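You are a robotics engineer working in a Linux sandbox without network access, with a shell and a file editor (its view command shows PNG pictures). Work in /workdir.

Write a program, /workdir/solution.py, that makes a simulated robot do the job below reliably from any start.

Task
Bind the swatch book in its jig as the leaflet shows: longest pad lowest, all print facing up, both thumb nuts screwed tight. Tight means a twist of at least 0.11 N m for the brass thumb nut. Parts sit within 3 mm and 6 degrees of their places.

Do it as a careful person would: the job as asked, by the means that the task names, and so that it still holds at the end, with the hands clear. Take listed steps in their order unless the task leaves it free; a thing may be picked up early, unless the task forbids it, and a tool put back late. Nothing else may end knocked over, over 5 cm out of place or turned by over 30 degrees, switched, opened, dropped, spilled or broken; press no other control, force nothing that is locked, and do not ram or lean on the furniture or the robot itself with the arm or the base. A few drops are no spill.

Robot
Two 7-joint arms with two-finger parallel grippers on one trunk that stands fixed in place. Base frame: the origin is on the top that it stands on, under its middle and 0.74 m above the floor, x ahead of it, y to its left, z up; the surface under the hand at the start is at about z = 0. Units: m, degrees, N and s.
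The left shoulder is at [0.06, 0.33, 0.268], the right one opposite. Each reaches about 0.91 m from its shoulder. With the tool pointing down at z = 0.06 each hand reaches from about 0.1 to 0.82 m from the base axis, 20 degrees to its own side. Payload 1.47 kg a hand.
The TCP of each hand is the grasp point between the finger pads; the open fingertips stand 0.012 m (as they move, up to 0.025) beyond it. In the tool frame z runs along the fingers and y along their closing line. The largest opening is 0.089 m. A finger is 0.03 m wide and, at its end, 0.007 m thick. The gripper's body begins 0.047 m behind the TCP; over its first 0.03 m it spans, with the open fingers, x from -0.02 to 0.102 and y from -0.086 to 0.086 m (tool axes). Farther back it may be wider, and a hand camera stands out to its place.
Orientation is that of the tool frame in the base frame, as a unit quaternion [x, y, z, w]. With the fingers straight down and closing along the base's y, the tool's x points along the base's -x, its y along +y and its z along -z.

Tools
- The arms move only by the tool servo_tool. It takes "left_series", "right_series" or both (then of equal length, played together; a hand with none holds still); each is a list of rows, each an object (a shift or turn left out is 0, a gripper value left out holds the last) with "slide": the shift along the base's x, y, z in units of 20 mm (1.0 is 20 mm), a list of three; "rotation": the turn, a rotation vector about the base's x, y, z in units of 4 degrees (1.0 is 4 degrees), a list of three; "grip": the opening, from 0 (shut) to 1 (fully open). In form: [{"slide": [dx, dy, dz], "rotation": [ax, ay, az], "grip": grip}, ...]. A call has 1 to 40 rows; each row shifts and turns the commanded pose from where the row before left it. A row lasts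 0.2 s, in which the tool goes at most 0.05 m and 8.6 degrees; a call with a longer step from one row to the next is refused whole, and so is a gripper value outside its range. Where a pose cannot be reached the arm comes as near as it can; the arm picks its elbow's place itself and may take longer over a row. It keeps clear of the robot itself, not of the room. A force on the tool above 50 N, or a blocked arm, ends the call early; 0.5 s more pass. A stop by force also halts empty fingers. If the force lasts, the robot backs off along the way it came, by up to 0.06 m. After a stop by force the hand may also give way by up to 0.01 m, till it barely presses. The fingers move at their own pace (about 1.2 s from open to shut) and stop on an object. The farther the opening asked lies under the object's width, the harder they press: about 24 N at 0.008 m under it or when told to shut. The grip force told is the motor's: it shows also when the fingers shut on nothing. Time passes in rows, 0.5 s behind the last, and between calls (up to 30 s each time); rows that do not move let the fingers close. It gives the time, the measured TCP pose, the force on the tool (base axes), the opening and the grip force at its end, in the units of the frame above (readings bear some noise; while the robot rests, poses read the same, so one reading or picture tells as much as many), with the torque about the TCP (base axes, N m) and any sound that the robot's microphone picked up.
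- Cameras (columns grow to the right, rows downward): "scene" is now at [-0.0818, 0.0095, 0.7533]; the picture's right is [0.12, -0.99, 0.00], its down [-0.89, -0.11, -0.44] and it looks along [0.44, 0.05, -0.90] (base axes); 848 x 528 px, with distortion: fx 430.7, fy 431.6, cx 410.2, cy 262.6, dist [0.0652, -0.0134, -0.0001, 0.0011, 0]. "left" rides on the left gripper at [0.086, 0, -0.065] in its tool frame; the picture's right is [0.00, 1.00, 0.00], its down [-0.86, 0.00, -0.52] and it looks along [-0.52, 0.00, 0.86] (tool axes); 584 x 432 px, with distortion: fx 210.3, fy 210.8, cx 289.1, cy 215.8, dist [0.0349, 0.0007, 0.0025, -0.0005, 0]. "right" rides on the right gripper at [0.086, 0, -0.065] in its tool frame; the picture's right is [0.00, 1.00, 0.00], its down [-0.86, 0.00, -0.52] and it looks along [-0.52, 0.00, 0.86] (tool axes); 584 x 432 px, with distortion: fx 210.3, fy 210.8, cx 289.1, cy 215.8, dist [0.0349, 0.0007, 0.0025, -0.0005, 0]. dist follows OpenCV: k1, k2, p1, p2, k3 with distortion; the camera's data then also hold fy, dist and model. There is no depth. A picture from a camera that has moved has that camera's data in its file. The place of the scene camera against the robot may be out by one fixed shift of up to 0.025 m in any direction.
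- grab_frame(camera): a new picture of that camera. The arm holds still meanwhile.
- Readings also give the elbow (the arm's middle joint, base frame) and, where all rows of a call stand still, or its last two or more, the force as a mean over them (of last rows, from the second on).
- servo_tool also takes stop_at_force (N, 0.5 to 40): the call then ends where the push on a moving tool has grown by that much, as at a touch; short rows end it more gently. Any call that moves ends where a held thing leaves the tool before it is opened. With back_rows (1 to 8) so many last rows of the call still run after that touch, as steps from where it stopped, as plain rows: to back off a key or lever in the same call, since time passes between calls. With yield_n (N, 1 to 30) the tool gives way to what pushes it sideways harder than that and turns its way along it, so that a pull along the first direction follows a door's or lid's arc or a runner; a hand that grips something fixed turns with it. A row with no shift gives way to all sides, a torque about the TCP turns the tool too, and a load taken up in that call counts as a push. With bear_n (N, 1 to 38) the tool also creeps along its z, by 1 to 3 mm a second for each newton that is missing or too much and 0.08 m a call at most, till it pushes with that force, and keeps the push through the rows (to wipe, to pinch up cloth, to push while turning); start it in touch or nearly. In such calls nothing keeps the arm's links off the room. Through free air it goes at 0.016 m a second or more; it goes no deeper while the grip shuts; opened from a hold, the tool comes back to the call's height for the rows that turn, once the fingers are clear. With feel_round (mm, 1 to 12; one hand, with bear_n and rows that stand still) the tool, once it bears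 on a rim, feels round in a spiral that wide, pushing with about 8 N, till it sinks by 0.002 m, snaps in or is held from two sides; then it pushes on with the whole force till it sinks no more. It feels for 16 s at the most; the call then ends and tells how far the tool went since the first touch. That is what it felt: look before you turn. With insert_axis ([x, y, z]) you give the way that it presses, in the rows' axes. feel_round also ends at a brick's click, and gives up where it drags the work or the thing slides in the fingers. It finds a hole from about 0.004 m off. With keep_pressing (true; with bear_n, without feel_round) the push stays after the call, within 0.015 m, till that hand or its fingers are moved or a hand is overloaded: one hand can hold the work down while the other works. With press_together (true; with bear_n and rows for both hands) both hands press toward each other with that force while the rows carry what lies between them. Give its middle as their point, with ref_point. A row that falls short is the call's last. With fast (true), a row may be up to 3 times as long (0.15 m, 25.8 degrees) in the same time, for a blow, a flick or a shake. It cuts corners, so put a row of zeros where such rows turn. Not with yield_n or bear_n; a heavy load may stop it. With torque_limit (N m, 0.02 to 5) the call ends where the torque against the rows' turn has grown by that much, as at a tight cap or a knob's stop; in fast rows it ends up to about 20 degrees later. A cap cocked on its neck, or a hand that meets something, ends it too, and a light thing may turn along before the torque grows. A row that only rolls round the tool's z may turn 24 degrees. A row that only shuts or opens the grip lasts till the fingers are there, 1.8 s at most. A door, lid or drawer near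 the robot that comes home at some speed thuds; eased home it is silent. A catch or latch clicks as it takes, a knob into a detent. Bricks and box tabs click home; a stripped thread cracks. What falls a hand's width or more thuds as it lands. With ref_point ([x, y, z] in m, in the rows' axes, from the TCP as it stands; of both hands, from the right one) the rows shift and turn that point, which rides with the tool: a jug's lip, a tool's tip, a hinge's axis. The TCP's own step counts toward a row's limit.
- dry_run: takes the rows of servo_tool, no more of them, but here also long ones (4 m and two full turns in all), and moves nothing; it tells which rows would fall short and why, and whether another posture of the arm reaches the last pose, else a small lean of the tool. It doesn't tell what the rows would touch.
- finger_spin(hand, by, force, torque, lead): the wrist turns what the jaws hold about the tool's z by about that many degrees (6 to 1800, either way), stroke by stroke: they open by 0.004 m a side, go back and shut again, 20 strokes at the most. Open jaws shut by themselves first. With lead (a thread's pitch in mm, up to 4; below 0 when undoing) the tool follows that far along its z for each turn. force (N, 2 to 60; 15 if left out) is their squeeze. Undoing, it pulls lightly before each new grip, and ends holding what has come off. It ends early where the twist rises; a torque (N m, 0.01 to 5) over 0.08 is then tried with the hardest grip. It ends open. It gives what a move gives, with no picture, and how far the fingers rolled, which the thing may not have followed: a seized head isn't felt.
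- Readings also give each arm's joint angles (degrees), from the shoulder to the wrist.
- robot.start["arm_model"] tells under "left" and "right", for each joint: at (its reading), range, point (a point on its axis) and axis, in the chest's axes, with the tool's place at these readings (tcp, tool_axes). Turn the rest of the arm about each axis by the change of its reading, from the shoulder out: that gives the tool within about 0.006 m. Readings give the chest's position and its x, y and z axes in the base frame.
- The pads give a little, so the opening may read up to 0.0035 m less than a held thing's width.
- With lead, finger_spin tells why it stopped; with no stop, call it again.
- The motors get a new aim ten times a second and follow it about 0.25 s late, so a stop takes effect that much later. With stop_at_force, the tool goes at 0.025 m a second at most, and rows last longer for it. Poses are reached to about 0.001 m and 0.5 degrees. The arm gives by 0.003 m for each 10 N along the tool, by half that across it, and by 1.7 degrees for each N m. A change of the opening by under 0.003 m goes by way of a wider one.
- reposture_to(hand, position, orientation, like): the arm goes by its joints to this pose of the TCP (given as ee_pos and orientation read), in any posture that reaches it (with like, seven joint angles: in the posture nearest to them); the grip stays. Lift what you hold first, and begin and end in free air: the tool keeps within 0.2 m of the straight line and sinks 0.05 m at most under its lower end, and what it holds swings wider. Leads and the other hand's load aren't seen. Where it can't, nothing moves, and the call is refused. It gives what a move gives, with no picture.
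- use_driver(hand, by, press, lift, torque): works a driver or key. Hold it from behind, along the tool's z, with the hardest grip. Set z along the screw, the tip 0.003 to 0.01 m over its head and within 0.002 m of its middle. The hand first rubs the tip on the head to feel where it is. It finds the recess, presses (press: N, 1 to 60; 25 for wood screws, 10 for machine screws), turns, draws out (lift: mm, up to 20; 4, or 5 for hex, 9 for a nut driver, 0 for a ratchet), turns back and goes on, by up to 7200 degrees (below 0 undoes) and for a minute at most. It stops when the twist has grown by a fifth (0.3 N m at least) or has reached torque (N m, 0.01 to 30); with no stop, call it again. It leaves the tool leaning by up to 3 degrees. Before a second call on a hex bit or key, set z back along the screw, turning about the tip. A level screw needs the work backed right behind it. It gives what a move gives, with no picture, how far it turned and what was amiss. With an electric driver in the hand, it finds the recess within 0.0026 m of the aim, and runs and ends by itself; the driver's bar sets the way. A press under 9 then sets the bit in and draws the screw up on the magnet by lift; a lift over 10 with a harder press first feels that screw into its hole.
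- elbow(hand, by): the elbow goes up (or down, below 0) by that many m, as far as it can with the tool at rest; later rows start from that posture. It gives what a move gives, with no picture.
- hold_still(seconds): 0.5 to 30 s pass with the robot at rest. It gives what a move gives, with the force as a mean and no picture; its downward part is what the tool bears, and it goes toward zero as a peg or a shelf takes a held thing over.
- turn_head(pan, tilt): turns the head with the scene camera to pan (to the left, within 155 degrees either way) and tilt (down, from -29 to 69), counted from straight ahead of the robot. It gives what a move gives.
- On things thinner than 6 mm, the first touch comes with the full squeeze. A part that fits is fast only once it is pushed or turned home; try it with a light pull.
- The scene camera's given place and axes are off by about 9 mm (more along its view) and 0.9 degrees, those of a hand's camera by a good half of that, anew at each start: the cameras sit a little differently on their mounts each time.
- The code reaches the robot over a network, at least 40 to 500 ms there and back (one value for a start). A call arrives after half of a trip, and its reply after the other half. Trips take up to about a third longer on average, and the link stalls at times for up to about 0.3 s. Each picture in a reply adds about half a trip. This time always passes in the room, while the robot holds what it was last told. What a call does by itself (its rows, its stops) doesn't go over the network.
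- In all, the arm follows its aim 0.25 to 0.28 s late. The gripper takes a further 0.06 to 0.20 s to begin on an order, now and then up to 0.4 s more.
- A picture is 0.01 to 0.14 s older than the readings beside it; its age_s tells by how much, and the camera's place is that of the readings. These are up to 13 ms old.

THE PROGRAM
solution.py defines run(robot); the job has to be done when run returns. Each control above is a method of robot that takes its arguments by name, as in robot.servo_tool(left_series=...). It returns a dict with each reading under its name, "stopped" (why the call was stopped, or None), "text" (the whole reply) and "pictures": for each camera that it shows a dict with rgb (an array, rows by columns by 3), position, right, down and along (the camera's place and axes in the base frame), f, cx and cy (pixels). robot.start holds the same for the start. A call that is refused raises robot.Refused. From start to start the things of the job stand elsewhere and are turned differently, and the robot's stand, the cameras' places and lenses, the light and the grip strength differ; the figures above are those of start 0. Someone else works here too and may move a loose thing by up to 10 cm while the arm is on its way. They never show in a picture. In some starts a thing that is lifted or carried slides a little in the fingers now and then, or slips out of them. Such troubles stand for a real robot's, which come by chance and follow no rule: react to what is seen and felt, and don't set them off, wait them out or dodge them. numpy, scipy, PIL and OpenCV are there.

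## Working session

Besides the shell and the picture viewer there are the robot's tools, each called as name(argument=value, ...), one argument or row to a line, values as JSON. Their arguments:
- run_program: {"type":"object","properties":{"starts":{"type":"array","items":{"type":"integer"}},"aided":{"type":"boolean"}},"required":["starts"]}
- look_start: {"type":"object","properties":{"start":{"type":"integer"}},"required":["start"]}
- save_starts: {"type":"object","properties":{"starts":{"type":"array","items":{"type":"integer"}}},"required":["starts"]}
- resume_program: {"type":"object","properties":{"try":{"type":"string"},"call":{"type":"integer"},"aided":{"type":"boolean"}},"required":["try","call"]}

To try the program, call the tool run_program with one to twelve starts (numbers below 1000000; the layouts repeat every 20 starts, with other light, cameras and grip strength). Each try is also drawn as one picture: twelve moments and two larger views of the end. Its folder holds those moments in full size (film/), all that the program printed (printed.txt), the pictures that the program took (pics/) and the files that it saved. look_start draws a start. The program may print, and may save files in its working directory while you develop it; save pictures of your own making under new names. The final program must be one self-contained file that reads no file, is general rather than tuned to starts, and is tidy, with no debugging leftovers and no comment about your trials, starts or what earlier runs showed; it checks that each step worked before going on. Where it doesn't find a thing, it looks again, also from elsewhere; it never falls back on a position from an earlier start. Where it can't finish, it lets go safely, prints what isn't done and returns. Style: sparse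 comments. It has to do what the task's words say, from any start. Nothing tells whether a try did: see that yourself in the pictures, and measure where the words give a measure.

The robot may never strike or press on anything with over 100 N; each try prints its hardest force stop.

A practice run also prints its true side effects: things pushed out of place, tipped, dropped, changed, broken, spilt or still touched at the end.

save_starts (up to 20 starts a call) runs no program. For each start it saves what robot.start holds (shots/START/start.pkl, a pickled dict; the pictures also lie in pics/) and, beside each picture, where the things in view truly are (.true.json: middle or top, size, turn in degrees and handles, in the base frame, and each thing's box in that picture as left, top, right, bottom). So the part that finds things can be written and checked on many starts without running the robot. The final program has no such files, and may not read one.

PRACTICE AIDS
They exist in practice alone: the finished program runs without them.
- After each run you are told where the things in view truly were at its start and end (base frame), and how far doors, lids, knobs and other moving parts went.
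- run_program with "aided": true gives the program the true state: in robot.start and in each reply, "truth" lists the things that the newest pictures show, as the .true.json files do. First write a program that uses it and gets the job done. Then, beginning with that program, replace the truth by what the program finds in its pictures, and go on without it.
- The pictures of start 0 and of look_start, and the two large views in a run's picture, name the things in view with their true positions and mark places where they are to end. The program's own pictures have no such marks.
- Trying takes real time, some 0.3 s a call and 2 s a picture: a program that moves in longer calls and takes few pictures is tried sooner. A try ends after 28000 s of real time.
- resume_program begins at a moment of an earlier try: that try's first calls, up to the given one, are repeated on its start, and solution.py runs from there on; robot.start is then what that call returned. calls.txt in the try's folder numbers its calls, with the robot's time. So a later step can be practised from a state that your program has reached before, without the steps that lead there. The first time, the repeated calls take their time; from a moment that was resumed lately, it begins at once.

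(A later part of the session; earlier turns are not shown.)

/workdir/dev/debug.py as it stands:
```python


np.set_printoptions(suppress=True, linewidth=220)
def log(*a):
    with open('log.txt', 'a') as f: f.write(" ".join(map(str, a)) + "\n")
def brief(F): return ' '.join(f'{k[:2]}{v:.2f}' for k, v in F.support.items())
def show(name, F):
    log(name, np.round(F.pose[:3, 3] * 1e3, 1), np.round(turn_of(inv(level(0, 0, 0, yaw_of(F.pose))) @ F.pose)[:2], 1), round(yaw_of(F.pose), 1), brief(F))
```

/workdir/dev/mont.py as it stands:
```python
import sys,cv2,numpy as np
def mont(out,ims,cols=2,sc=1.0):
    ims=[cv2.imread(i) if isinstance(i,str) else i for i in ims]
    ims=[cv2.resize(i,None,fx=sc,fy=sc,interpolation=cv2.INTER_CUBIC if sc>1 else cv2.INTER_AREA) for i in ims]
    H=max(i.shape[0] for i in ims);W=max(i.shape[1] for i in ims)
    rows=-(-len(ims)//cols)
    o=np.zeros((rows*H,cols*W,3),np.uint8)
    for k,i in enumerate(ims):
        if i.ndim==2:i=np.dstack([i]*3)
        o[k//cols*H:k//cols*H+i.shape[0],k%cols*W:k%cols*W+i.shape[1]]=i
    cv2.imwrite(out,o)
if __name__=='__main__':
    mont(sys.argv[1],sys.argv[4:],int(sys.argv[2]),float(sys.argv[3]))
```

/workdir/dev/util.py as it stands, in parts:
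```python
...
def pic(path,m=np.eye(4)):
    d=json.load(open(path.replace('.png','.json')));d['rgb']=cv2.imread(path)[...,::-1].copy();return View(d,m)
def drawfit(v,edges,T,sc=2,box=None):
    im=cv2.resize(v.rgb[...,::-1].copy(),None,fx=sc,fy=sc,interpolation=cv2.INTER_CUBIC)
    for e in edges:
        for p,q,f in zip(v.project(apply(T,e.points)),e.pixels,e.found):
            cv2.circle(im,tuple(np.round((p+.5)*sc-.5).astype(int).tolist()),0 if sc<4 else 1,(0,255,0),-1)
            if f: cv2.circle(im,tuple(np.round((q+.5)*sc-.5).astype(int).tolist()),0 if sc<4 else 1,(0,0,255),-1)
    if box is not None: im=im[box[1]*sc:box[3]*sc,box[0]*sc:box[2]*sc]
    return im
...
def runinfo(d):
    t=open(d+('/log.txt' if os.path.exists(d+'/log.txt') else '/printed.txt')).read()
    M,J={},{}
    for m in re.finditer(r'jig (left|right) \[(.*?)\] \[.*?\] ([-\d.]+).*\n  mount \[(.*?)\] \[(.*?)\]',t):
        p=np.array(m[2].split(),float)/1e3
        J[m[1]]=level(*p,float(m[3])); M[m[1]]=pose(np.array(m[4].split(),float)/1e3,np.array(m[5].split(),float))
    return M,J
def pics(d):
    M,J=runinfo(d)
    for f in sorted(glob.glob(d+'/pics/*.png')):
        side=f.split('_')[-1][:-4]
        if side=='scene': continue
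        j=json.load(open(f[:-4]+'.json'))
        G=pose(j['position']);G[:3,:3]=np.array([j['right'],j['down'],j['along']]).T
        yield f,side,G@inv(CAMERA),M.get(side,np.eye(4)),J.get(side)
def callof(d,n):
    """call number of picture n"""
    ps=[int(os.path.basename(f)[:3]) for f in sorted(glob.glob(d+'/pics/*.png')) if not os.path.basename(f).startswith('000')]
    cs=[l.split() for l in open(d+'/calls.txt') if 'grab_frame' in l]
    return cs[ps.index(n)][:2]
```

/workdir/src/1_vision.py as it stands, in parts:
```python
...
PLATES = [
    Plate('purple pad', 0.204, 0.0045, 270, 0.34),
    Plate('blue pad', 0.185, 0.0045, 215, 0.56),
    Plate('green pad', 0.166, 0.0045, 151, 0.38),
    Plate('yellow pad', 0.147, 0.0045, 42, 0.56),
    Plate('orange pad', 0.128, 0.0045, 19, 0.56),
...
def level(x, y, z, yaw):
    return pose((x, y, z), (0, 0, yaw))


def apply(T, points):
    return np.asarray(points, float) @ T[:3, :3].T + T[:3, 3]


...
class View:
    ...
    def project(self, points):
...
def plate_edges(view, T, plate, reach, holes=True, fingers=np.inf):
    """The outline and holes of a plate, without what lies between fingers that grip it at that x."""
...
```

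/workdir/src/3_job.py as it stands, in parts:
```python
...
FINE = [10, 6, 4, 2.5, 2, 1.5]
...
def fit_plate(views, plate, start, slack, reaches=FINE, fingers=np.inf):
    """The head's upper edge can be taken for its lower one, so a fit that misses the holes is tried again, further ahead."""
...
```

View /workdir/v/b.png

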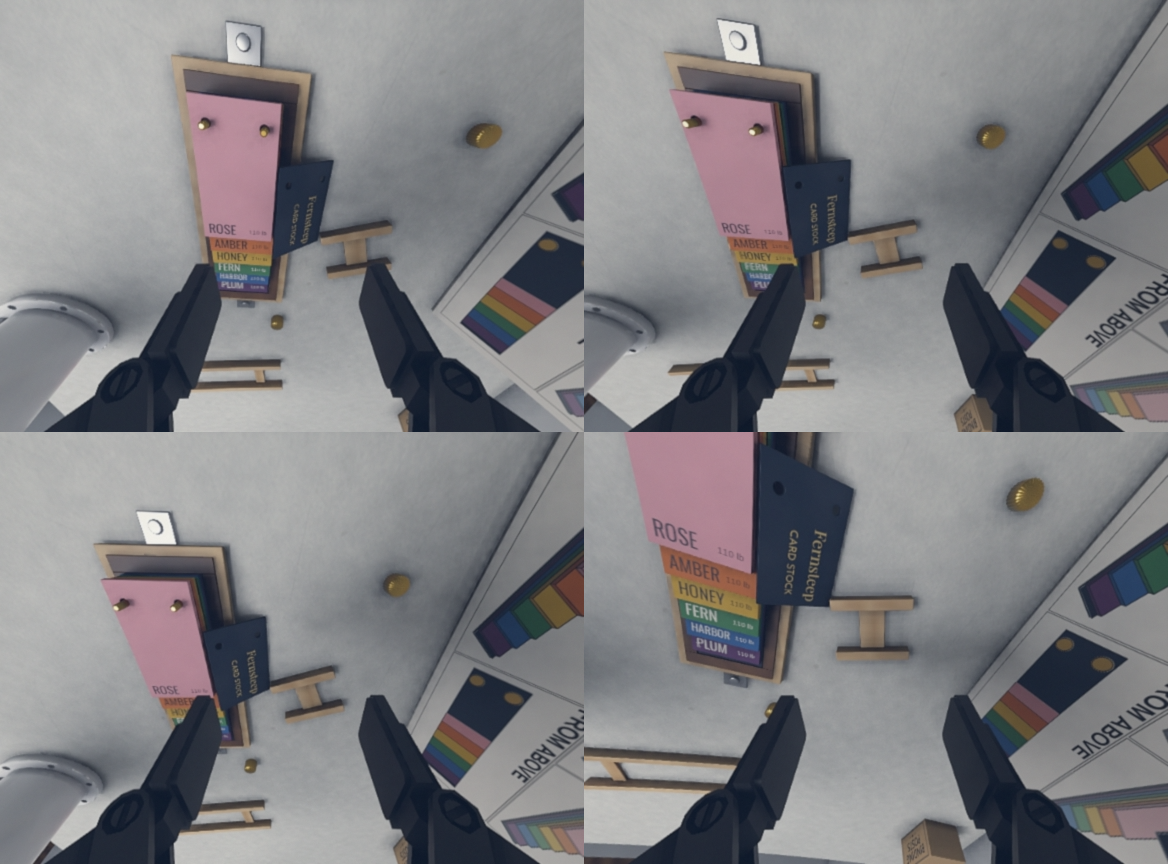

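View /workdir/v/a.png

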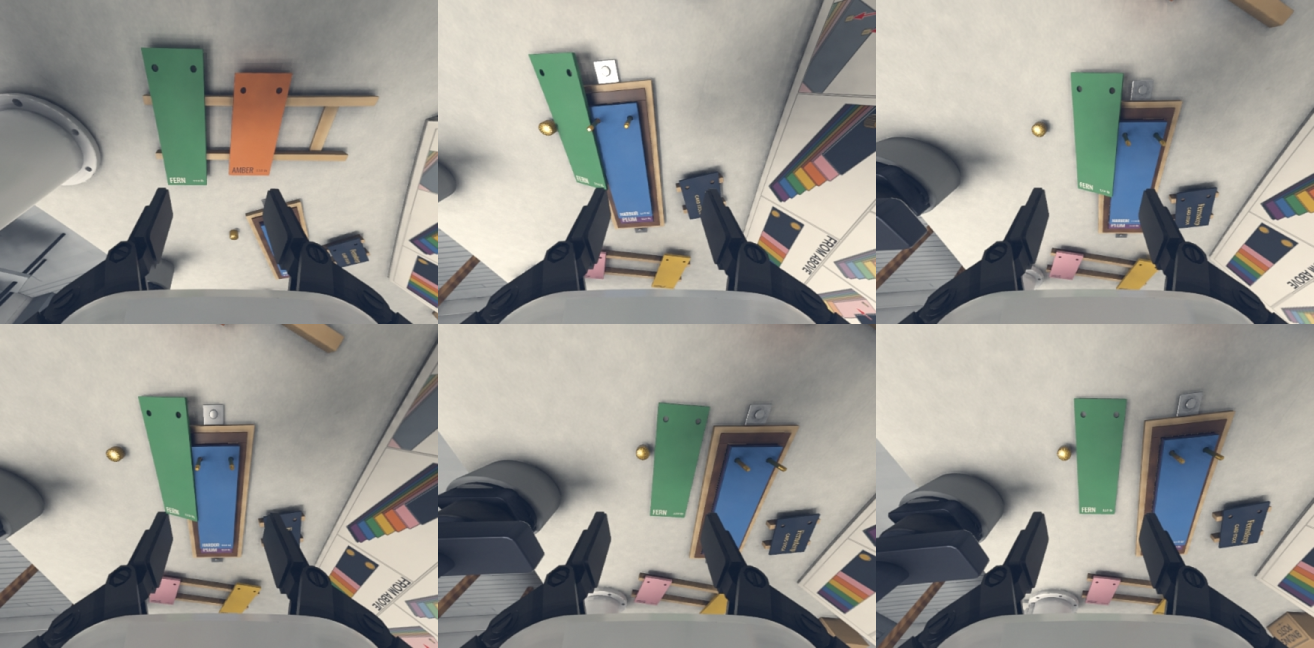

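```bash
cd /workdir; cat > dev/t6.py <<'E'
import sys; sys.path.insert(0,'/workdir/dev')
from util import *
d='runs/029_start7'
M,J=runinfo(d)
fs=[f for f,side,tool,m,j in pics(d) if side=='left' and not f.endswith('000_left.png') and 338<float(callof(d,int(os.path.basename(f)[:3]))[1])<349]
print(fs)
V=[pic(f,M['left']) for f in fs]
plate=PLATES[2]; T=level(0.2091,0.1064,0.0045,83.9)
ims=[]
for v in V:
    for sl in ([0.003,0.003,1e-4,0.1,0.1,2],[0.008,0.008,0.015,10,10,3]):
        F=fit_plate([v],plate,T,sl,[14]+FINE); show('one',F)
    F=fit_plate([v],plate,T,[0.003,0.003,1e-4,0.1,0.1,2],FINE[3:])
    p=v.project(apply(T,[-0.01,0,0])).astype(int)
    ims.append(drawfit(v,plate_edges(v,F.pose,plate,6)+plate_edges(v,F.pose,plate,2)[-1:],F.pose,4,(p[0]-55,p[1]-45,p[0]+55,p[1]+75)))
for sl in ([0.003,0.003,1e-4,0.1,0.1,2],[0.008,0.008,0.015,10,10,3]):
    show('two',fit_plate(V[:2],plate,T,sl,[14]+FINE)); show('two narrow',fit_plate(V[:2],plate,T,sl,FINE[3:]))
cv2.imwrite('v/a.png',np.hstack(ims))
E
python3 dev/t6.py
```

```text
['runs/029_start7/pics/227_left.png', 'runs/029_start7/pics/230_left.png', 'runs/029_start7/pics/240_left.png']
one [202.9 108.2   4.5] [-0. -0.] 83.6 he0.83 ho0.97 si0.97
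one [202.1 107.7   0.8] [ 2.6 -1.4] 83.3 he0.83 ho1.00 si0.97
one [203.4 107.9   4.5] [-0. -0.] 83.9 he1.00 ho0.82 si0.98
one [203.2 107.9   4.9] [-1.9 -0.5] 83.9 he1.00 ho0.90 si0.98
one [209.7 106.2   4.5] [-0. -0.] 84.1 he1.00 ho0.93 si1.00
one [209.6 106.3   5.1] [-2.  -0.1] 84.0 he1.00 ho0.93 si1.00
two [203.3 108.    4.5] [-0.  0.] 83.9 he0.94 ho0.88 si0.71
two narrow [209.2 107.4   4.5] [ 0. -0.] 83.2 he0.89 ho0.19 si0.13
two [203.1 108.2   6. ] [-1.9  0.3] 83.8 he0.92 ho0.94 si0.97
two narrow [209.2 107.4   4. ] [8.5 0.7] 83.7 he1.00 ho0.21 si0.21
```

View /workdir/v/a.png

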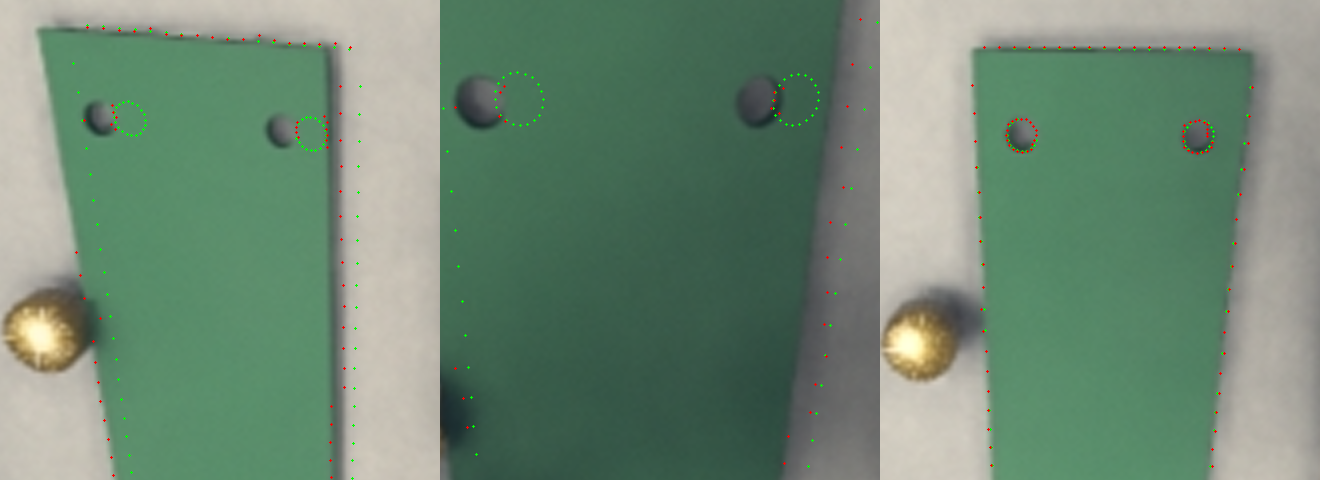

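```bash
cd /workdir && ls && cat build.sh && cat src/1_vision.py
```

```text
build.sh
dev
pics
runs
shots
solution.py
src
src_v1
start0
v
#!/bin/bash
# build.sh [final|extra.py]
cd /workdir
if [ "$1" = final ]; then cat src/*.py | grep -v '#D$' > solution.py; else cat src/*.py dev/debug.py $1 > solution.py; fi
python3 -c "import solution"
"""Binds the swatch book: six pads and the front cover go on the posts, then both thumb nuts are screwed tight."""
from collections import namedtuple
from functools import cached_property
from itertools import combinations, product

import cv2
import numpy as np
from numpy.linalg import inv
from scipy.spatial.transform import Rotation

# A plate's frame lies on its top face midway between the holes; x points to the near end.
Plate = namedtuple('Plate', 'name length thickness hue saturation')
PLATES = [
    Plate('purple pad', 0.204, 0.0045, 270, 0.34),
    Plate('blue pad', 0.185, 0.0045, 215, 0.56),
    Plate('green pad', 0.166, 0.0045, 151, 0.38),
    Plate('yellow pad', 0.147, 0.0045, 42, 0.56),
    Plate('orange pad', 0.128, 0.0045, 19, 0.56),
    Plate('pink pad', 0.109, 0.0045, 340, 0.24),
    Plate('front cover', 0.090, 0.003, 219, 0.35),
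]
BACK_COVER = Plate('back cover', 0.210, 0.003, 219, 0.35)
WIDTH, HOLE_INSET, HOLE_SIDE, HOLE_RADIUS = 0.058, 0.016, 0.019, 0.0032
REST_TOP, BACK_COVER_TOP, POST_LENGTH = 0.012, 0.011, 0.037
POST_TIP = [(0.0025, -0.007), (0.0025, -0.0008), (0.0017, 0.0)]
NUT_HEIGHT, NUT_WIDTH = 0.013, 0.0165
# A nut's frame lies in its middle; z points to its closed top.
NUT_PROFILE = [(0.0082, -0.0065), (0.0082, 0.0057), (0.0074, 0.0065)]


def pose(shift=(0, 0, 0), turn=(0, 0, 0)):
    """A 4x4 pose from a shift in m and a rotation vector in degrees."""
    T = np.eye(4)
    T[:3, :3] = Rotation.from_rotvec(turn, degrees=True).as_matrix()
    T[:3, 3] = shift
    return T


def level(x, y, z, yaw):
    return pose((x, y, z), (0, 0, yaw))


def apply(T, points):
    return np.asarray(points, float) @ T[:3, :3].T + T[:3, 3]


def turn_of(T):
    return Rotation.from_matrix(T[:3, :3]).as_rotvec(degrees=True)


def bearing(vector):
    return np.degrees(np.arctan2(vector[1], vector[0]))


def yaw_of(T):
    return bearing(T[:, 0])


def tilt_of(T):
    return np.degrees(np.arccos(min(1.0, abs(T[2, 2]))))


def wrap(angle):
    return (angle + 180) % 360 - 180


def heading(angle):
    return np.array([np.cos(np.radians(angle)), np.sin(np.radians(angle))])


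def ramp(value, low, high):
    return np.clip((value - low) / (high - low), 0, 1)


def middle_of(plate):
    return np.array([HOLE_INSET - plate.length / 2, 0, 0])


def corners_of(plate):
    tail = HOLE_INSET - plate.length
    return np.array([[x, y * WIDTH / 2, 0] for x, y in ((HOLE_INSET, -1), (HOLE_INSET, 1), (tail, 1), (tail, -1))])


def sample(image, pixels):
    pixels = pixels.astype(np.float32)
    return cv2.remap(image, pixels[..., 0], pixels[..., 1], cv2.INTER_LINEAR, borderMode=cv2.BORDER_REPLICATE)


class View:
    """A picture and its camera; mount is the camera's true pose against the one that the robot gives."""

    def __init__(self, picture, mount=np.eye(4)):
        self.rgb = picture['rgb']
        self.size = np.array(self.rgb.shape[1::-1])
        self.given = pose(picture['position'])
        u, _, vt = np.linalg.svd(np.array([picture['right'], picture['down'], picture['along']], float).T)
        self.given[:3, :3] = u @ vt
        self.camera = self.given @ mount
        self.focal = np.array([picture['f'], picture.get('fy', picture['f'])])
        self.centre = np.array([picture['cx'], picture['cy']])
        self.dist = np.array(picture.get('dist', np.zeros(5)), float)
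        self.likenesses = {}

    def project(self, points):
        c = (np.asarray(points) - self.camera[:3, 3]) @ self.camera[:3, :3]
        x, y = (np.clip(c[..., i] / np.maximum(c[..., 2], 1e-3), -1.7, 1.7) for i in (0, 1))
        k1, k2, p1, p2, k3 = self.dist
        r2 = x * x + y * y
        gain = 1 + r2 * (k1 + r2 * (k2 + r2 * k3))
        bent = np.stack([x * gain + 2 * p1 * x * y + p2 * (r2 + 2 * x * x),
                         y * gain + p1 * (r2 + 2 * y * y) + 2 * p2 * x * y], -1)
        return bent * self.focal + self.centre

    def straighten(self, pixels):
        bent = (np.asarray(pixels, float).reshape(-1, 1, 2) - self.centre) / self.focal
        return cv2.undistortPoints(bent, np.eye(3), self.dist).reshape(-1, 2)

    def on_plane(self, pixels, z):
        xy = self.straighten(pixels)
        rays = np.c_[xy, np.ones(len(xy))] @ self.camera[:3, :3].T
        return self.camera[:3, 3] + rays * ((z - self.camera[2, 3]) / np.minimum(rays[:, 2], -1e-3))[:, None]

    def shows(self, pixels, margin=4):
        return np.all((pixels > margin) & (pixels < self.size - 1 - margin), axis=-1)

    @cached_property
    def colour(self):
        """The picture scaled so that the table is white."""
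        image = cv2.GaussianBlur(self.rgb.astype(np.float32), (0, 0), 0.6)
        some = image[::4, ::4].reshape(-1, 3)
        some = some[some.mean(1) >= np.percentile(some.mean(1), 55)]
        white = np.ones(3)
        for limit in (0.22, 0.1, 0.06):
            ratio = some / white + 1e-6
            tint = np.ptp(ratio, axis=1) / ratio.mean(1)
            white = np.median(some[tint <= max(limit, np.percentile(tint, 20))], axis=0)
        return (image / np.maximum(white, 1)).astype(np.float32)

    @cached_property
    def hsv(self):
        return cv2.split(cv2.cvtColor(self.colour, cv2.COLOR_RGB2HSV))

    @cached_property
    def gold(self):
        return self.colour[..., :2].mean(2, keepdims=True) - self.colour[..., 2:]

    @cached_property
    def brass(self):
        hue, saturation, _ = self.hsv
        return (ramp(abs(wrap(hue - 41)), 22, 12) * ramp(saturation, 0.12, 0.36)).astype(np.float32)

    def likeness(self, plate):
        """How much each pixel has the plate's colour, from 0 to 1."""
        if plate not in self.likenesses:
            hue, saturation, value = self.hsv
            like = ramp(abs(wrap(hue - plate.hue)), 20, 9) * ramp(saturation / plate.saturation, 0.5, 0.8)
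            if 'cover' in plate.name:
                like *= ramp(saturation, 0.54, 0.46) * ramp(value, 0.75, 0.65)
            elif 'blue' in plate.name:
                like *= ramp(saturation, 0.36, 0.48)
            self.likenesses[plate] = like.astype(np.float32)
        return self.likenesses[plate]


# Points of a model, where their edges lie in the picture, the outward normals there, and whether each was found.
Edges = namedtuple('Edges', 'points pixels normals found group')


def trace(view, image, like, pixels, normals, reach, contrast=0.9):
    """The likeliest edge along each normal: sharp, unlike a shadow's, with the thing's colour inside and another outside."""
    steps = np.arange(-reach - 3.5, reach + 3.6, 0.5)
    lines = pixels[:, None] + steps[:, None] * normals[:, None]
    profile = sample(image, lines).reshape(*lines.shape[:2], -1)
    alike = sample(like, lines)
    change = profile[:, 7:-5] - profile[:, 5:-7]
    slope = np.linalg.norm(change, axis=2)
    before, here, after = slope[:, :-2], slope[:, 1:-1], slope[:, 2:]
    sharp = np.linalg.norm(change[:, 1:-1] - (profile[:, 12:-2] - profile[:, 2:-12]) / 5, axis=2)
    inner, outer, steps = alike[:, 2:-12], alike[:, 12:-2], steps[7:-7]
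    score = sharp * ((here >= before) & (here > after) & (here > 0.015)) * (0.1 + inner) * (1 - contrast * outer)
    best = np.arange(len(pixels)), (score / (1 + (steps / (2 * reach)) ** 2)).argmax(1)
    bend = np.minimum(before[best] - 2 * here[best] + after[best], -1e-6)
    offset = steps[best[1]] + np.clip(0.25 * (before[best] - after[best]) / bend, -0.5, 0.5)
    return pixels + offset[:, None] * normals, score[best] > 0


def rim_edges(view, T, plate, points, outward, reach, group, contrast=0.9):
    pixels = view.project(apply(T, points))
    along = view.project(apply(T, points + 1e-4 * np.cross(outward, [0, 0, 1]))) - pixels
    normals = along[:, ::-1] * [1, -1] / np.maximum(np.linalg.norm(along, axis=1, keepdims=True), 1e-9)
    normals *= np.sign(((view.project(apply(T, points + 1e-4 * outward)) - pixels) * normals).sum(1))[:, None]
    keep = view.shows(pixels)
    if not keep.any():
        return []
    image = view.gold if plate == BACK_COVER else view.colour
    measured, found = trace(view, image, view.likeness(plate), pixels[keep], normals[keep], reach, contrast)
    return [Edges(points[keep], measured, normals[keep], found, group)]


def plate_edges(view, T, plate, reach, holes=True, fingers=np.inf):
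    """The outline and holes of a plate, without what lies between fingers that grip it at that x."""
    eye = apply(inv(T), view.camera[:3, 3])
    corners = corners_of(plate)
    edges = []
    for a, b, group in zip(corners, np.roll(corners, -1, 0), ('head', 'side', 'tail', 'side')):
        if group == 'tail' and 'pad' in plate.name:  # the print runs too close to that edge
            continue
        outward = np.cross(b - a, [0, 0, 1]) / np.linalg.norm(b - a)
        points = a + np.linspace(0.04, 0.96, 30 if group == 'side' else 18)[:, None] * (b - a)
        if group == 'side':
            points = points[abs(points[:, 0] - fingers) > 0.017]
        if (eye - a) @ outward > 0 and plate != BACK_COVER:
            points[:, 2] -= plate.thickness
        contrast = 0.5 if 'cover' in plate.name else 0.9
        edges += rim_edges(view, T, plate, points, np.tile(outward, (len(points), 1)), reach, group, contrast)
    if holes and reach <= 2.5:
        ring = np.array([[*heading(a), 0] for a in range(0, 360, 18)])
        points = np.vstack([[0, side * HOLE_SIDE, 0] + HOLE_RADIUS * ring for side in (-1, 1)])
        edges += rim_edges(view, T, plate, points, -np.vstack([ring, ring]), min(reach, 1.5), 'holes', 0.0)
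    return edges


def rings(profile):
    return np.array([[*(radius * heading(a)), z] for radius, z in profile for a in range(0, 360, 12)])


def brass_edges(view, T, solid, reach, group, whole=False):
    """The silhouette of a convex brass piece, without its foot unless the whole is asked for."""
    flat = view.project(apply(T, solid))
    if not view.shows(flat).all():
        return []
    hull = cv2.convexHull(flat.astype(np.float32), returnPoints=False).ravel()
    foot = (solid[:, 2] == solid[:, 2].min()) & (not whole)
    points, normals = [], []
    for i, j in zip(hull, np.roll(hull, -1)):
        length = np.linalg.norm(flat[j] - flat[i])
        if length < 0.05 or foot[i] and foot[j]:
            continue
        normal = (flat[j] - flat[i])[::-1] * [1, -1] / length
        count = max(1, int(length / 1.5))
        for share in (np.arange(count) + 0.5) / count:
            points.append(solid[i] + share * (solid[j] - solid[i]))
            normals.append(normal * np.sign(normal @ (flat[i] - flat.mean(0))))
    if not points:
        return []
    points, normals = np.array(points), np.array(normals)
    measured, found = trace(view, view.gold, view.brass, view.project(apply(T, points)), normals, reach)
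    return [Edges(points, measured, normals, found, group)]


def post_edges(view, T, reach, top=(0, 0, 0)):
    return brass_edges(view, T, rings(POST_TIP) + top, reach, 'posts')


def both_posts_edges(view, T, reach):
    return [edges for side in (-1, 1) for edges in post_edges(view, T, reach, [0, side * HOLE_SIDE, POST_LENGTH])]


def jig_edges(view, T, reach):
    return plate_edges(view, T, BACK_COVER, reach, holes=False) + (both_posts_edges(view, T, reach) if reach <= 4 else [])


def nut_edges(view, T, reach):
    return brass_edges(view, T, rings(NUT_PROFILE), reach, 'nut')


def whole_nut_edges(view, T, reach):
    return brass_edges(view, T, rings(NUT_PROFILE), reach, 'nut', whole=True)


# support: for each group of edges, the share that lies where the fitted model has it.
Fit = namedtuple('Fit', 'pose support mount')


def fit(views, edges_of, start, slack, reaches, calibrate=False):
    """Moves a model from start, by about slack (m, degrees; own axes), till its edges meet those in the views."""
    mount = inv(views[0].given) @ views[0].camera
    sigma = np.r_[slack, 0.4, 0.4, 0.006, 0.006, 0.01, [1.0] * 3][:14 if calibrate else 8]
    x = np.zeros(len(sigma))

    def unpack(x):
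        v = x * sigma
        moved = mount @ pose(v[8:11], v[11:14]) if calibrate else mount
        for view in views:
            view.camera = view.given @ moved
        return start @ pose(v[:3], v[3:6]), v[6:8], moved

    def misses(x, traced):
        T, swell, _ = unpack(x)
        return np.concatenate([((view.project(apply(T, e.points)) - e.pixels) * e.normals).sum(1)
                               + swell[int(e.group in ('posts', 'holes'))] for view, e in traced])

    for reach in reaches:
        T = unpack(x)[0]
        traced = [(view, e) for view in views for e in edges_of(view, T, reach)]
        if not traced:
            return Fit(start, {}, unpack(0 * x)[2])
        found = np.concatenate([e.found for _, e in traced])
        for scale in (0.6, 0.3, 0.2, 0.2):
            miss = misses(x, traced)
            slopes = np.array([misses(x + step, traced) - miss for step in np.eye(len(x)) * 1e-3]).T / 1e-3
            weights = found / (1 + (miss / (scale * reach)) ** 2) / max(0.8, 0.4 * reach) ** 2
            x = x - np.linalg.solve(slopes.T * weights @ slopes + np.eye(len(x)), slopes.T @ (weights * miss) + x)
    good = found & (abs(misses(x, traced)) < 0.8)
    groups = np.concatenate([[e.group] * len(e.points) for _, e in traced])
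    T, _, moved = unpack(x)
    return Fit(T, {str(g): float(good[groups == g].mean()) for g in np.unique(groups)}, moved)


def outlines(view, mask, z):
    """The outlines of a mask's patches, laid on the plane at height z, each with its pixels."""
    contours, _ = cv2.findContours(mask.astype(np.uint8), cv2.RETR_EXTERNAL, cv2.CHAIN_APPROX_NONE)
    for contour in contours:
        if len(contour) >= 8:
            xy = view.on_plane(contour, z)[:, :2]
            if np.abs(xy).max() < 1.0:
                yield xy.astype(np.float32), contour


# score: 1 for a whole thing of the right size, less for a piece of one.
Sighting = namedtuple('Sighting', 'score xy yaw outline', defaults=[0.0, None])


def sight_plates(view, plate, z):
    mask = cv2.morphologyEx((view.likeness(plate) > 0.5).astype(np.uint8), cv2.MORPH_OPEN, np.ones((3, 3)))
    sightings = []
    for xy, contour in outlines(view, mask, z):
        centre, (length, width), yaw = cv2.minAreaRect(xy)
        if length < width:
            length, width, yaw = width, length, yaw + 90
        area = cv2.contourArea(xy)
        if area > 0.12 * plate.length * WIDTH and length < 1.5 * plate.length and width < 2 * WIDTH:
            misfit = abs(length / plate.length - 1) + abs(width / WIDTH - 1) / 2 + (1 - area / (length * width))
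            sightings.append(Sighting(1 / (1 + 2 * misfit), np.array(centre), yaw, contour))
    return sorted(sightings, key=lambda s: -s.score)


def poses_from_corners(view, plate, outline):
    """The poses, face up, that would give a plate the four corners of this outline."""
    hull = cv2.convexHull(outline, clockwise=True)
    corners = next(found for found in (cv2.approxPolyDP(hull, slack, True) for slack in range(2, 999)) if len(found) <= 4)
    poses = []
    for first in range(4) if len(corners) == 4 else ():
        seen = np.roll(view.straighten(corners), first, 0)
        solved, turn, shift = cv2.solvePnP(corners_of(plate), seen, np.eye(3), None, flags=cv2.SOLVEPNP_IPPE)
        if solved and np.isfinite(turn).all():
            T = view.camera @ pose(shift.ravel(), np.degrees(turn.ravel()))
            miss = np.abs(view.straighten(view.project(apply(T, corners_of(plate)))) - seen).max()
            if T[2, 2] > 0.4 and -0.04 < T[2, 3] < 0.12 and miss < 0.06:
                poses.append(T)
    return poses


def sight_nuts(view):
    """Brass patches of a nut's size; the higher limits of saturation part a nut from wood beside it."""
    _, saturation, _ = view.hsv
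    sightings = []
    for limit in (0.0, 0.45, 0.55):
        mask = ((view.brass > 0.7) & (saturation > limit)).astype(np.uint8)
        mask = cv2.morphologyEx(mask, cv2.MORPH_CLOSE, np.ones((3, 3)))
        mask = cv2.morphologyEx(mask, cv2.MORPH_OPEN, np.ones((3, 3))) if limit else mask
        for xy, contour in outlines(view, mask, NUT_HEIGHT / 2):
            centre, sides, _ = cv2.minAreaRect(xy)
            if 0.008 < min(sides) < 0.028 and max(sides) < 0.04 and all(np.hypot(*(s.xy - centre)) > 0.008 for s in sightings):
                depth = np.percentile(saturation[cv2.drawContours(np.zeros_like(mask), [contour], 0, 1, -1) > 0], 85)
                score = min(1.0, depth / 0.5) / (1 + 3 * abs(min(sides) / NUT_WIDTH - 1))
                sightings += [Sighting(score, np.array(centre), 0.0, contour)] * bool(depth > 0.36)
    return sorted(sightings, key=lambda s: -s.score)


def ray_to(view, seen, heights):
    return view.on_plane(seen.outline.mean(0), heights)


def fit_nut(views, middle):
    """The fit of a nut that stands or lies at a place; which end is its top is left open."""
    fits = [fit(views, whole_nut_edges, level(*middle, yaw) @ pose(turn=(0, tilt, 0)),
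                [0.003, 0.003, 0.003, 20, 12, 0.01], [6, 4, 4, 2.5, 2, 1.5])
            for yaw, tilt in ((0, 0), (0, 90), (45, 90), (90, 90), (135, 90))]
    return max(fits, key=lambda found: found.support.get('nut', 0))


def top_up(view, T):
    """A nut's pose with z towards its closed top, told by whether the end in sight has the dark hole."""
    T = T if apply(inv(T), view.camera[:3, 3])[2] > 0 else T @ pose(turn=(180, 0, 0))
    near = fit([view], whole_nut_edges, T, [0.002, 0.002, 0.002, 1, 1, 0.01], [4, 2.5, 2, 1.5]).pose
    pixels = view.project(apply(near, rings([(0.001, NUT_HEIGHT / 2), (0.0053, NUT_HEIGHT / 2)]))).reshape(2, -1, 2)
    shades = [sample(image, pixels) for image in (view.hsv[2], view.gold)]
    log('  hole', [round(float(np.median(inner) / np.percentile(outer, 25)), 2) for inner, outer in shades])  #D
    hole = all(np.median(inner) < 0.88 * np.percentile(outer, 25) for inner, outer in shades)
    return T @ pose(turn=(180 * hole, 0, 0))
```

```bash
cd /workdir && cat src/2_arm.py
```

```text
FLIP = pose(turn=(180, 0, 0))
CAMERA = pose((0.086, 0, -0.065), Rotation.from_euler('xyz', (-31.12, 0, 90), degrees=True).as_rotvec(degrees=True))
WIDE, OPEN, NARROW, SHUT = 1.0, 0.82, 0.38, 0.0
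TRAVEL_HEIGHT = 0.10
KEEP_OUT = [((0.06, 0.33), 0.225), ((0.06, -0.33), 0.225), ((0, 0), 0.19)]
NUDGES = np.array([length * heading(angle) for length in np.arange(0, 0.35, 0.003) for angle in range(-90, 91, 10)])


def upright(xy, z, yaw):
    """The tool with its fingers down and its camera towards yaw."""
    return level(*xy[:2], z, yaw) @ FLIP


def raised(T, height):
    return pose((0, 0, height)) @ T


def distance(a, b):
    return np.linalg.norm(np.subtract(a[:2], b[:2]))


def clear_of_robot(xy):
    """The nearest place that is not too close to the arms' bases or the trunk for a hand that points down."""
    spots = np.asarray(xy[:2]) + NUDGES
    free = np.all([np.linalg.norm(spots - centre, axis=1) >= room for centre, room in KEEP_OUT], axis=0)
    return spots[free.argmax()]


def finger_length(gap):
    """How far the fingertips stand beyond the TCP at this opening."""
    return np.interp(gap, [0, 0.016, 0.027, 0.044, 0.058, 0.067, 0.076, 0.089],
                     [0.0245, 0.0254, 0.0253, 0.0238, 0.0217, 0.0197, 0.0169, 0.0123])


def fingertips(T, *gaps):
    """Points on the ends of both fingers at these openings."""
    return apply(T, [[x, side * (gap / 2 + y), finger_length(gap)]
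                     for gap, side, x, y in product(gaps, (-1, 1), np.linspace(-0.015, 0.015, 7), (0, 0.004, 0.008))])


def backed(T, length):
    return T @ pose((0, 0, -length))


def spiral(T, press):
    """A way that circles out from a pose while pressing down a little, so that a hole finds over a ledge."""
    return [pose((*(0.0014 * k / 16 * heading(45 * k)), -press)) @ T for k in range(17)]


class Arm:
    """pose is where the tool is; aim is the commanded pose, about which it scatters from move to move."""

    def __init__(self, robot, side):
        self.robot, self.side = robot, side
        self.sign = 1 if side == 'left' else -1
        self.base = np.array([0.06, 0.33 * self.sign])
        self.mount, self.bias = np.eye(4), np.zeros(3)
        self.parked = False
        self.note(robot.start)

    def note(self, reply, expected=None):
        self.pose = pose(reply[self.side + '_ee_pos'] + self.bias)
        self.pose[:3, :3] = Rotation.from_quat(reply[self.side + '_orientation']).as_matrix()
        self.gap = reply[self.side + '_finger_gap']
        self.force = np.array(reply[self.side + '_contact_force'])
        self.joints = reply[self.side + '_joint angles']
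        self.stopped = reply['stopped']
        if 'sound' in reply['text'] or self.stopped: log('   ', self.side, reply['time_s'], np.round(self.pose[:3, 3], 4), self.force, [l[:110] for l in reply['text'].split('\n') if l.startswith(('sound', 'stopped'))])  #D
        if expected is None or self.stopped or np.abs(self.pose - expected).max() > 0.015:
            self.aim, self.readings = self.pose.copy(), 1
        else:
            miss = (self.pose - expected)[:3, 3]
            fresh = np.linalg.norm((expected - self.aim)[:3, 3]) > 0.025 or np.abs(miss).max() > 0.002
            self.readings = 1.3 if fresh else min(self.readings + 1, 4)
            self.aim = pose(miss / self.readings) @ expected

    def look(self):
        view = View(self.robot.grab_frame(camera=self.side)['pictures'][self.side], self.mount)
        seen = view.given @ inv(CAMERA)
        change = 0.6 * (seen - self.pose)[:3, 3]
        self.bias = self.bias + change
        self.pose = seen
        self.aim[:3, 3] += change
        self.aim[:3, :3] = seen[:3, :3]
        return view

    def roll(self, T):
        """The wrist's turn against the plane of the arm."""
        return wrap(yaw_of(T) - bearing(T[:2, 3] - self.base))

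    def effort(self, T):
        return distance(T[:, 3], self.base) + 0.1 * ramp(abs(self.roll(T)), 120, 170)

    def rows(self, way, step, turn_step=8):
        rows = []
        for a, b in zip([self.aim, *way], way):
            shift, turn = b[:3, 3] - a[:3, 3], turn_of(b @ inv(a))
            count = int(np.ceil(max(np.linalg.norm(shift) / step, np.linalg.norm(turn) / turn_step, 1e-6)))
            rows += [{'slide': (shift / count / 0.02).tolist(), 'rotation': (turn / count / 4).tolist()}] * count
        return rows

    def move(self, *way, step=0.03, grip=None, **limits):
        """Goes through the poses in straight lines; tells whether it got to the end."""
        rows = self.rows(way, step) + [{}]
        if grip is not None:
            rows[0] = dict(rows[0], grip=grip)
        for first in range(0, len(rows), 40):
            reply = self.robot.servo_tool(**{self.side + '_series': rows[first:first + 40]}, **limits)
            if reply['stopped']:
                break
        self.note(reply, way[-1])
        self.parked = False
        if not self.stopped and np.abs(self.pose - way[-1])[:3, 3].max() > 0.004: log('    SHORT', self.side, np.round(way[-1][:3, 3], 3), np.round((self.pose - way[-1])[:3, 3], 4), self.joints)  #D
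        return not self.stopped and np.linalg.norm((self.pose - way[-1])[:3, 3]) < 0.008

    def rise(self, z=TRAVEL_HEIGHT, **options):
        self.move(raised(self.aim, max(0, z - self.aim[2, 3])), **options)

    def grip(self, opening):
        self.note(self.robot.servo_tool(**{self.side + '_series': [{'grip': opening}]}), self.aim)

    def feel_in(self):
        """Bears down and feels round for a hole; tells whether that came to a stop."""
        self.note(self.robot.servo_tool(**{self.side + '_series': [{}] * 3}, bear_n=8, feel_round=3, insert_axis=[0, 0, -1]))
        return bool(self.stopped)

    def spin(self, by, **options):
        reply = self.robot.finger_spin(hand=self.side, by=by, **options)
        self.note(reply)
        log('  spin', options, reply['fingers rolled'], np.round(self.pose[:3, 3], 4), self.gap)  #D
        return reply['fingers rolled']

    def reaches(self, *way):
        rows = self.rows(way, 0.2, 60)
        text = self.robot.dry_run(**{self.side + '_series': rows})['text']
        if not text.startswith('every'): log('    dry', self.side, np.round(way[-1][:3, 3], 3), round(yaw_of(way[-1])), text[:140])  #D
        return text.startswith('every row is in reach')

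    def route(self, target, floor=lambda xy: TRAVEL_HEIGHT):
        """Up, across around the robot's bases without winding the wrist over its stop, and down to the target."""
        start = self.aim
        first, last = (floor(T[:2, 3]) - T[2, 3] for T in (start, target))
        way = [raised(start, first)] if first > 0.005 else []
        winding = self.roll(target) - self.roll(start)
        count = int(max(distance(start[:, 3], target[:, 3]) / 0.04, abs(winding) / 24))
        for share in np.linspace(0, 1, count + 2)[1:-1]:
            xy = clear_of_robot(start[:2, 3] + share * (target[:2, 3] - start[:2, 3]))
            yaw = self.roll(start) + share * winding + bearing(xy - self.base)
            way.append(upright(xy, floor(xy) - (1 - share) * min(first, 0) - share * min(last, 0), yaw))
        return way + ([raised(target, last)] if last > 0.005 else []) + [target]

    def travel(self, target, **options):
        return self.move(*self.route(target), step=0.045, **options)

    def unfold(self, azimuth, radius, z, roll):
        """Goes by the joints to a pose in free air, with the elbow up."""
        if self.aim[2, 3] < 0.23 or self.aim[0, 3] > 0.42:
            xy = clear_of_robot([min(self.aim[0, 3], 0.40), self.aim[1, 3]])
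            self.travel(upright(xy, max(0.24, self.aim[2, 3]), yaw_of(self.aim)))
        target = upright(self.base + radius * heading(azimuth), z, azimuth + roll)
        like = [float(angle) for angle in (-self.sign * azimuth, 0, 0, 130, 0, 50, self.sign * roll)]
        orientation = Rotation.from_matrix(target[:3, :3]).as_quat().tolist()
        try:
            self.note(self.robot.reposture_to(hand=self.side, position=target[:3, 3].tolist(),
                                              orientation=orientation, like=like))
        except self.robot.Refused:
            log('    REFUSED', self.side, like, self.joints)  #D
            self.travel(target)
        self.parked = False

    def park(self):
        if not self.parked:
            self.unfold(60 * self.sign, 0.40, 0.30, 60)
            self.parked = True
```

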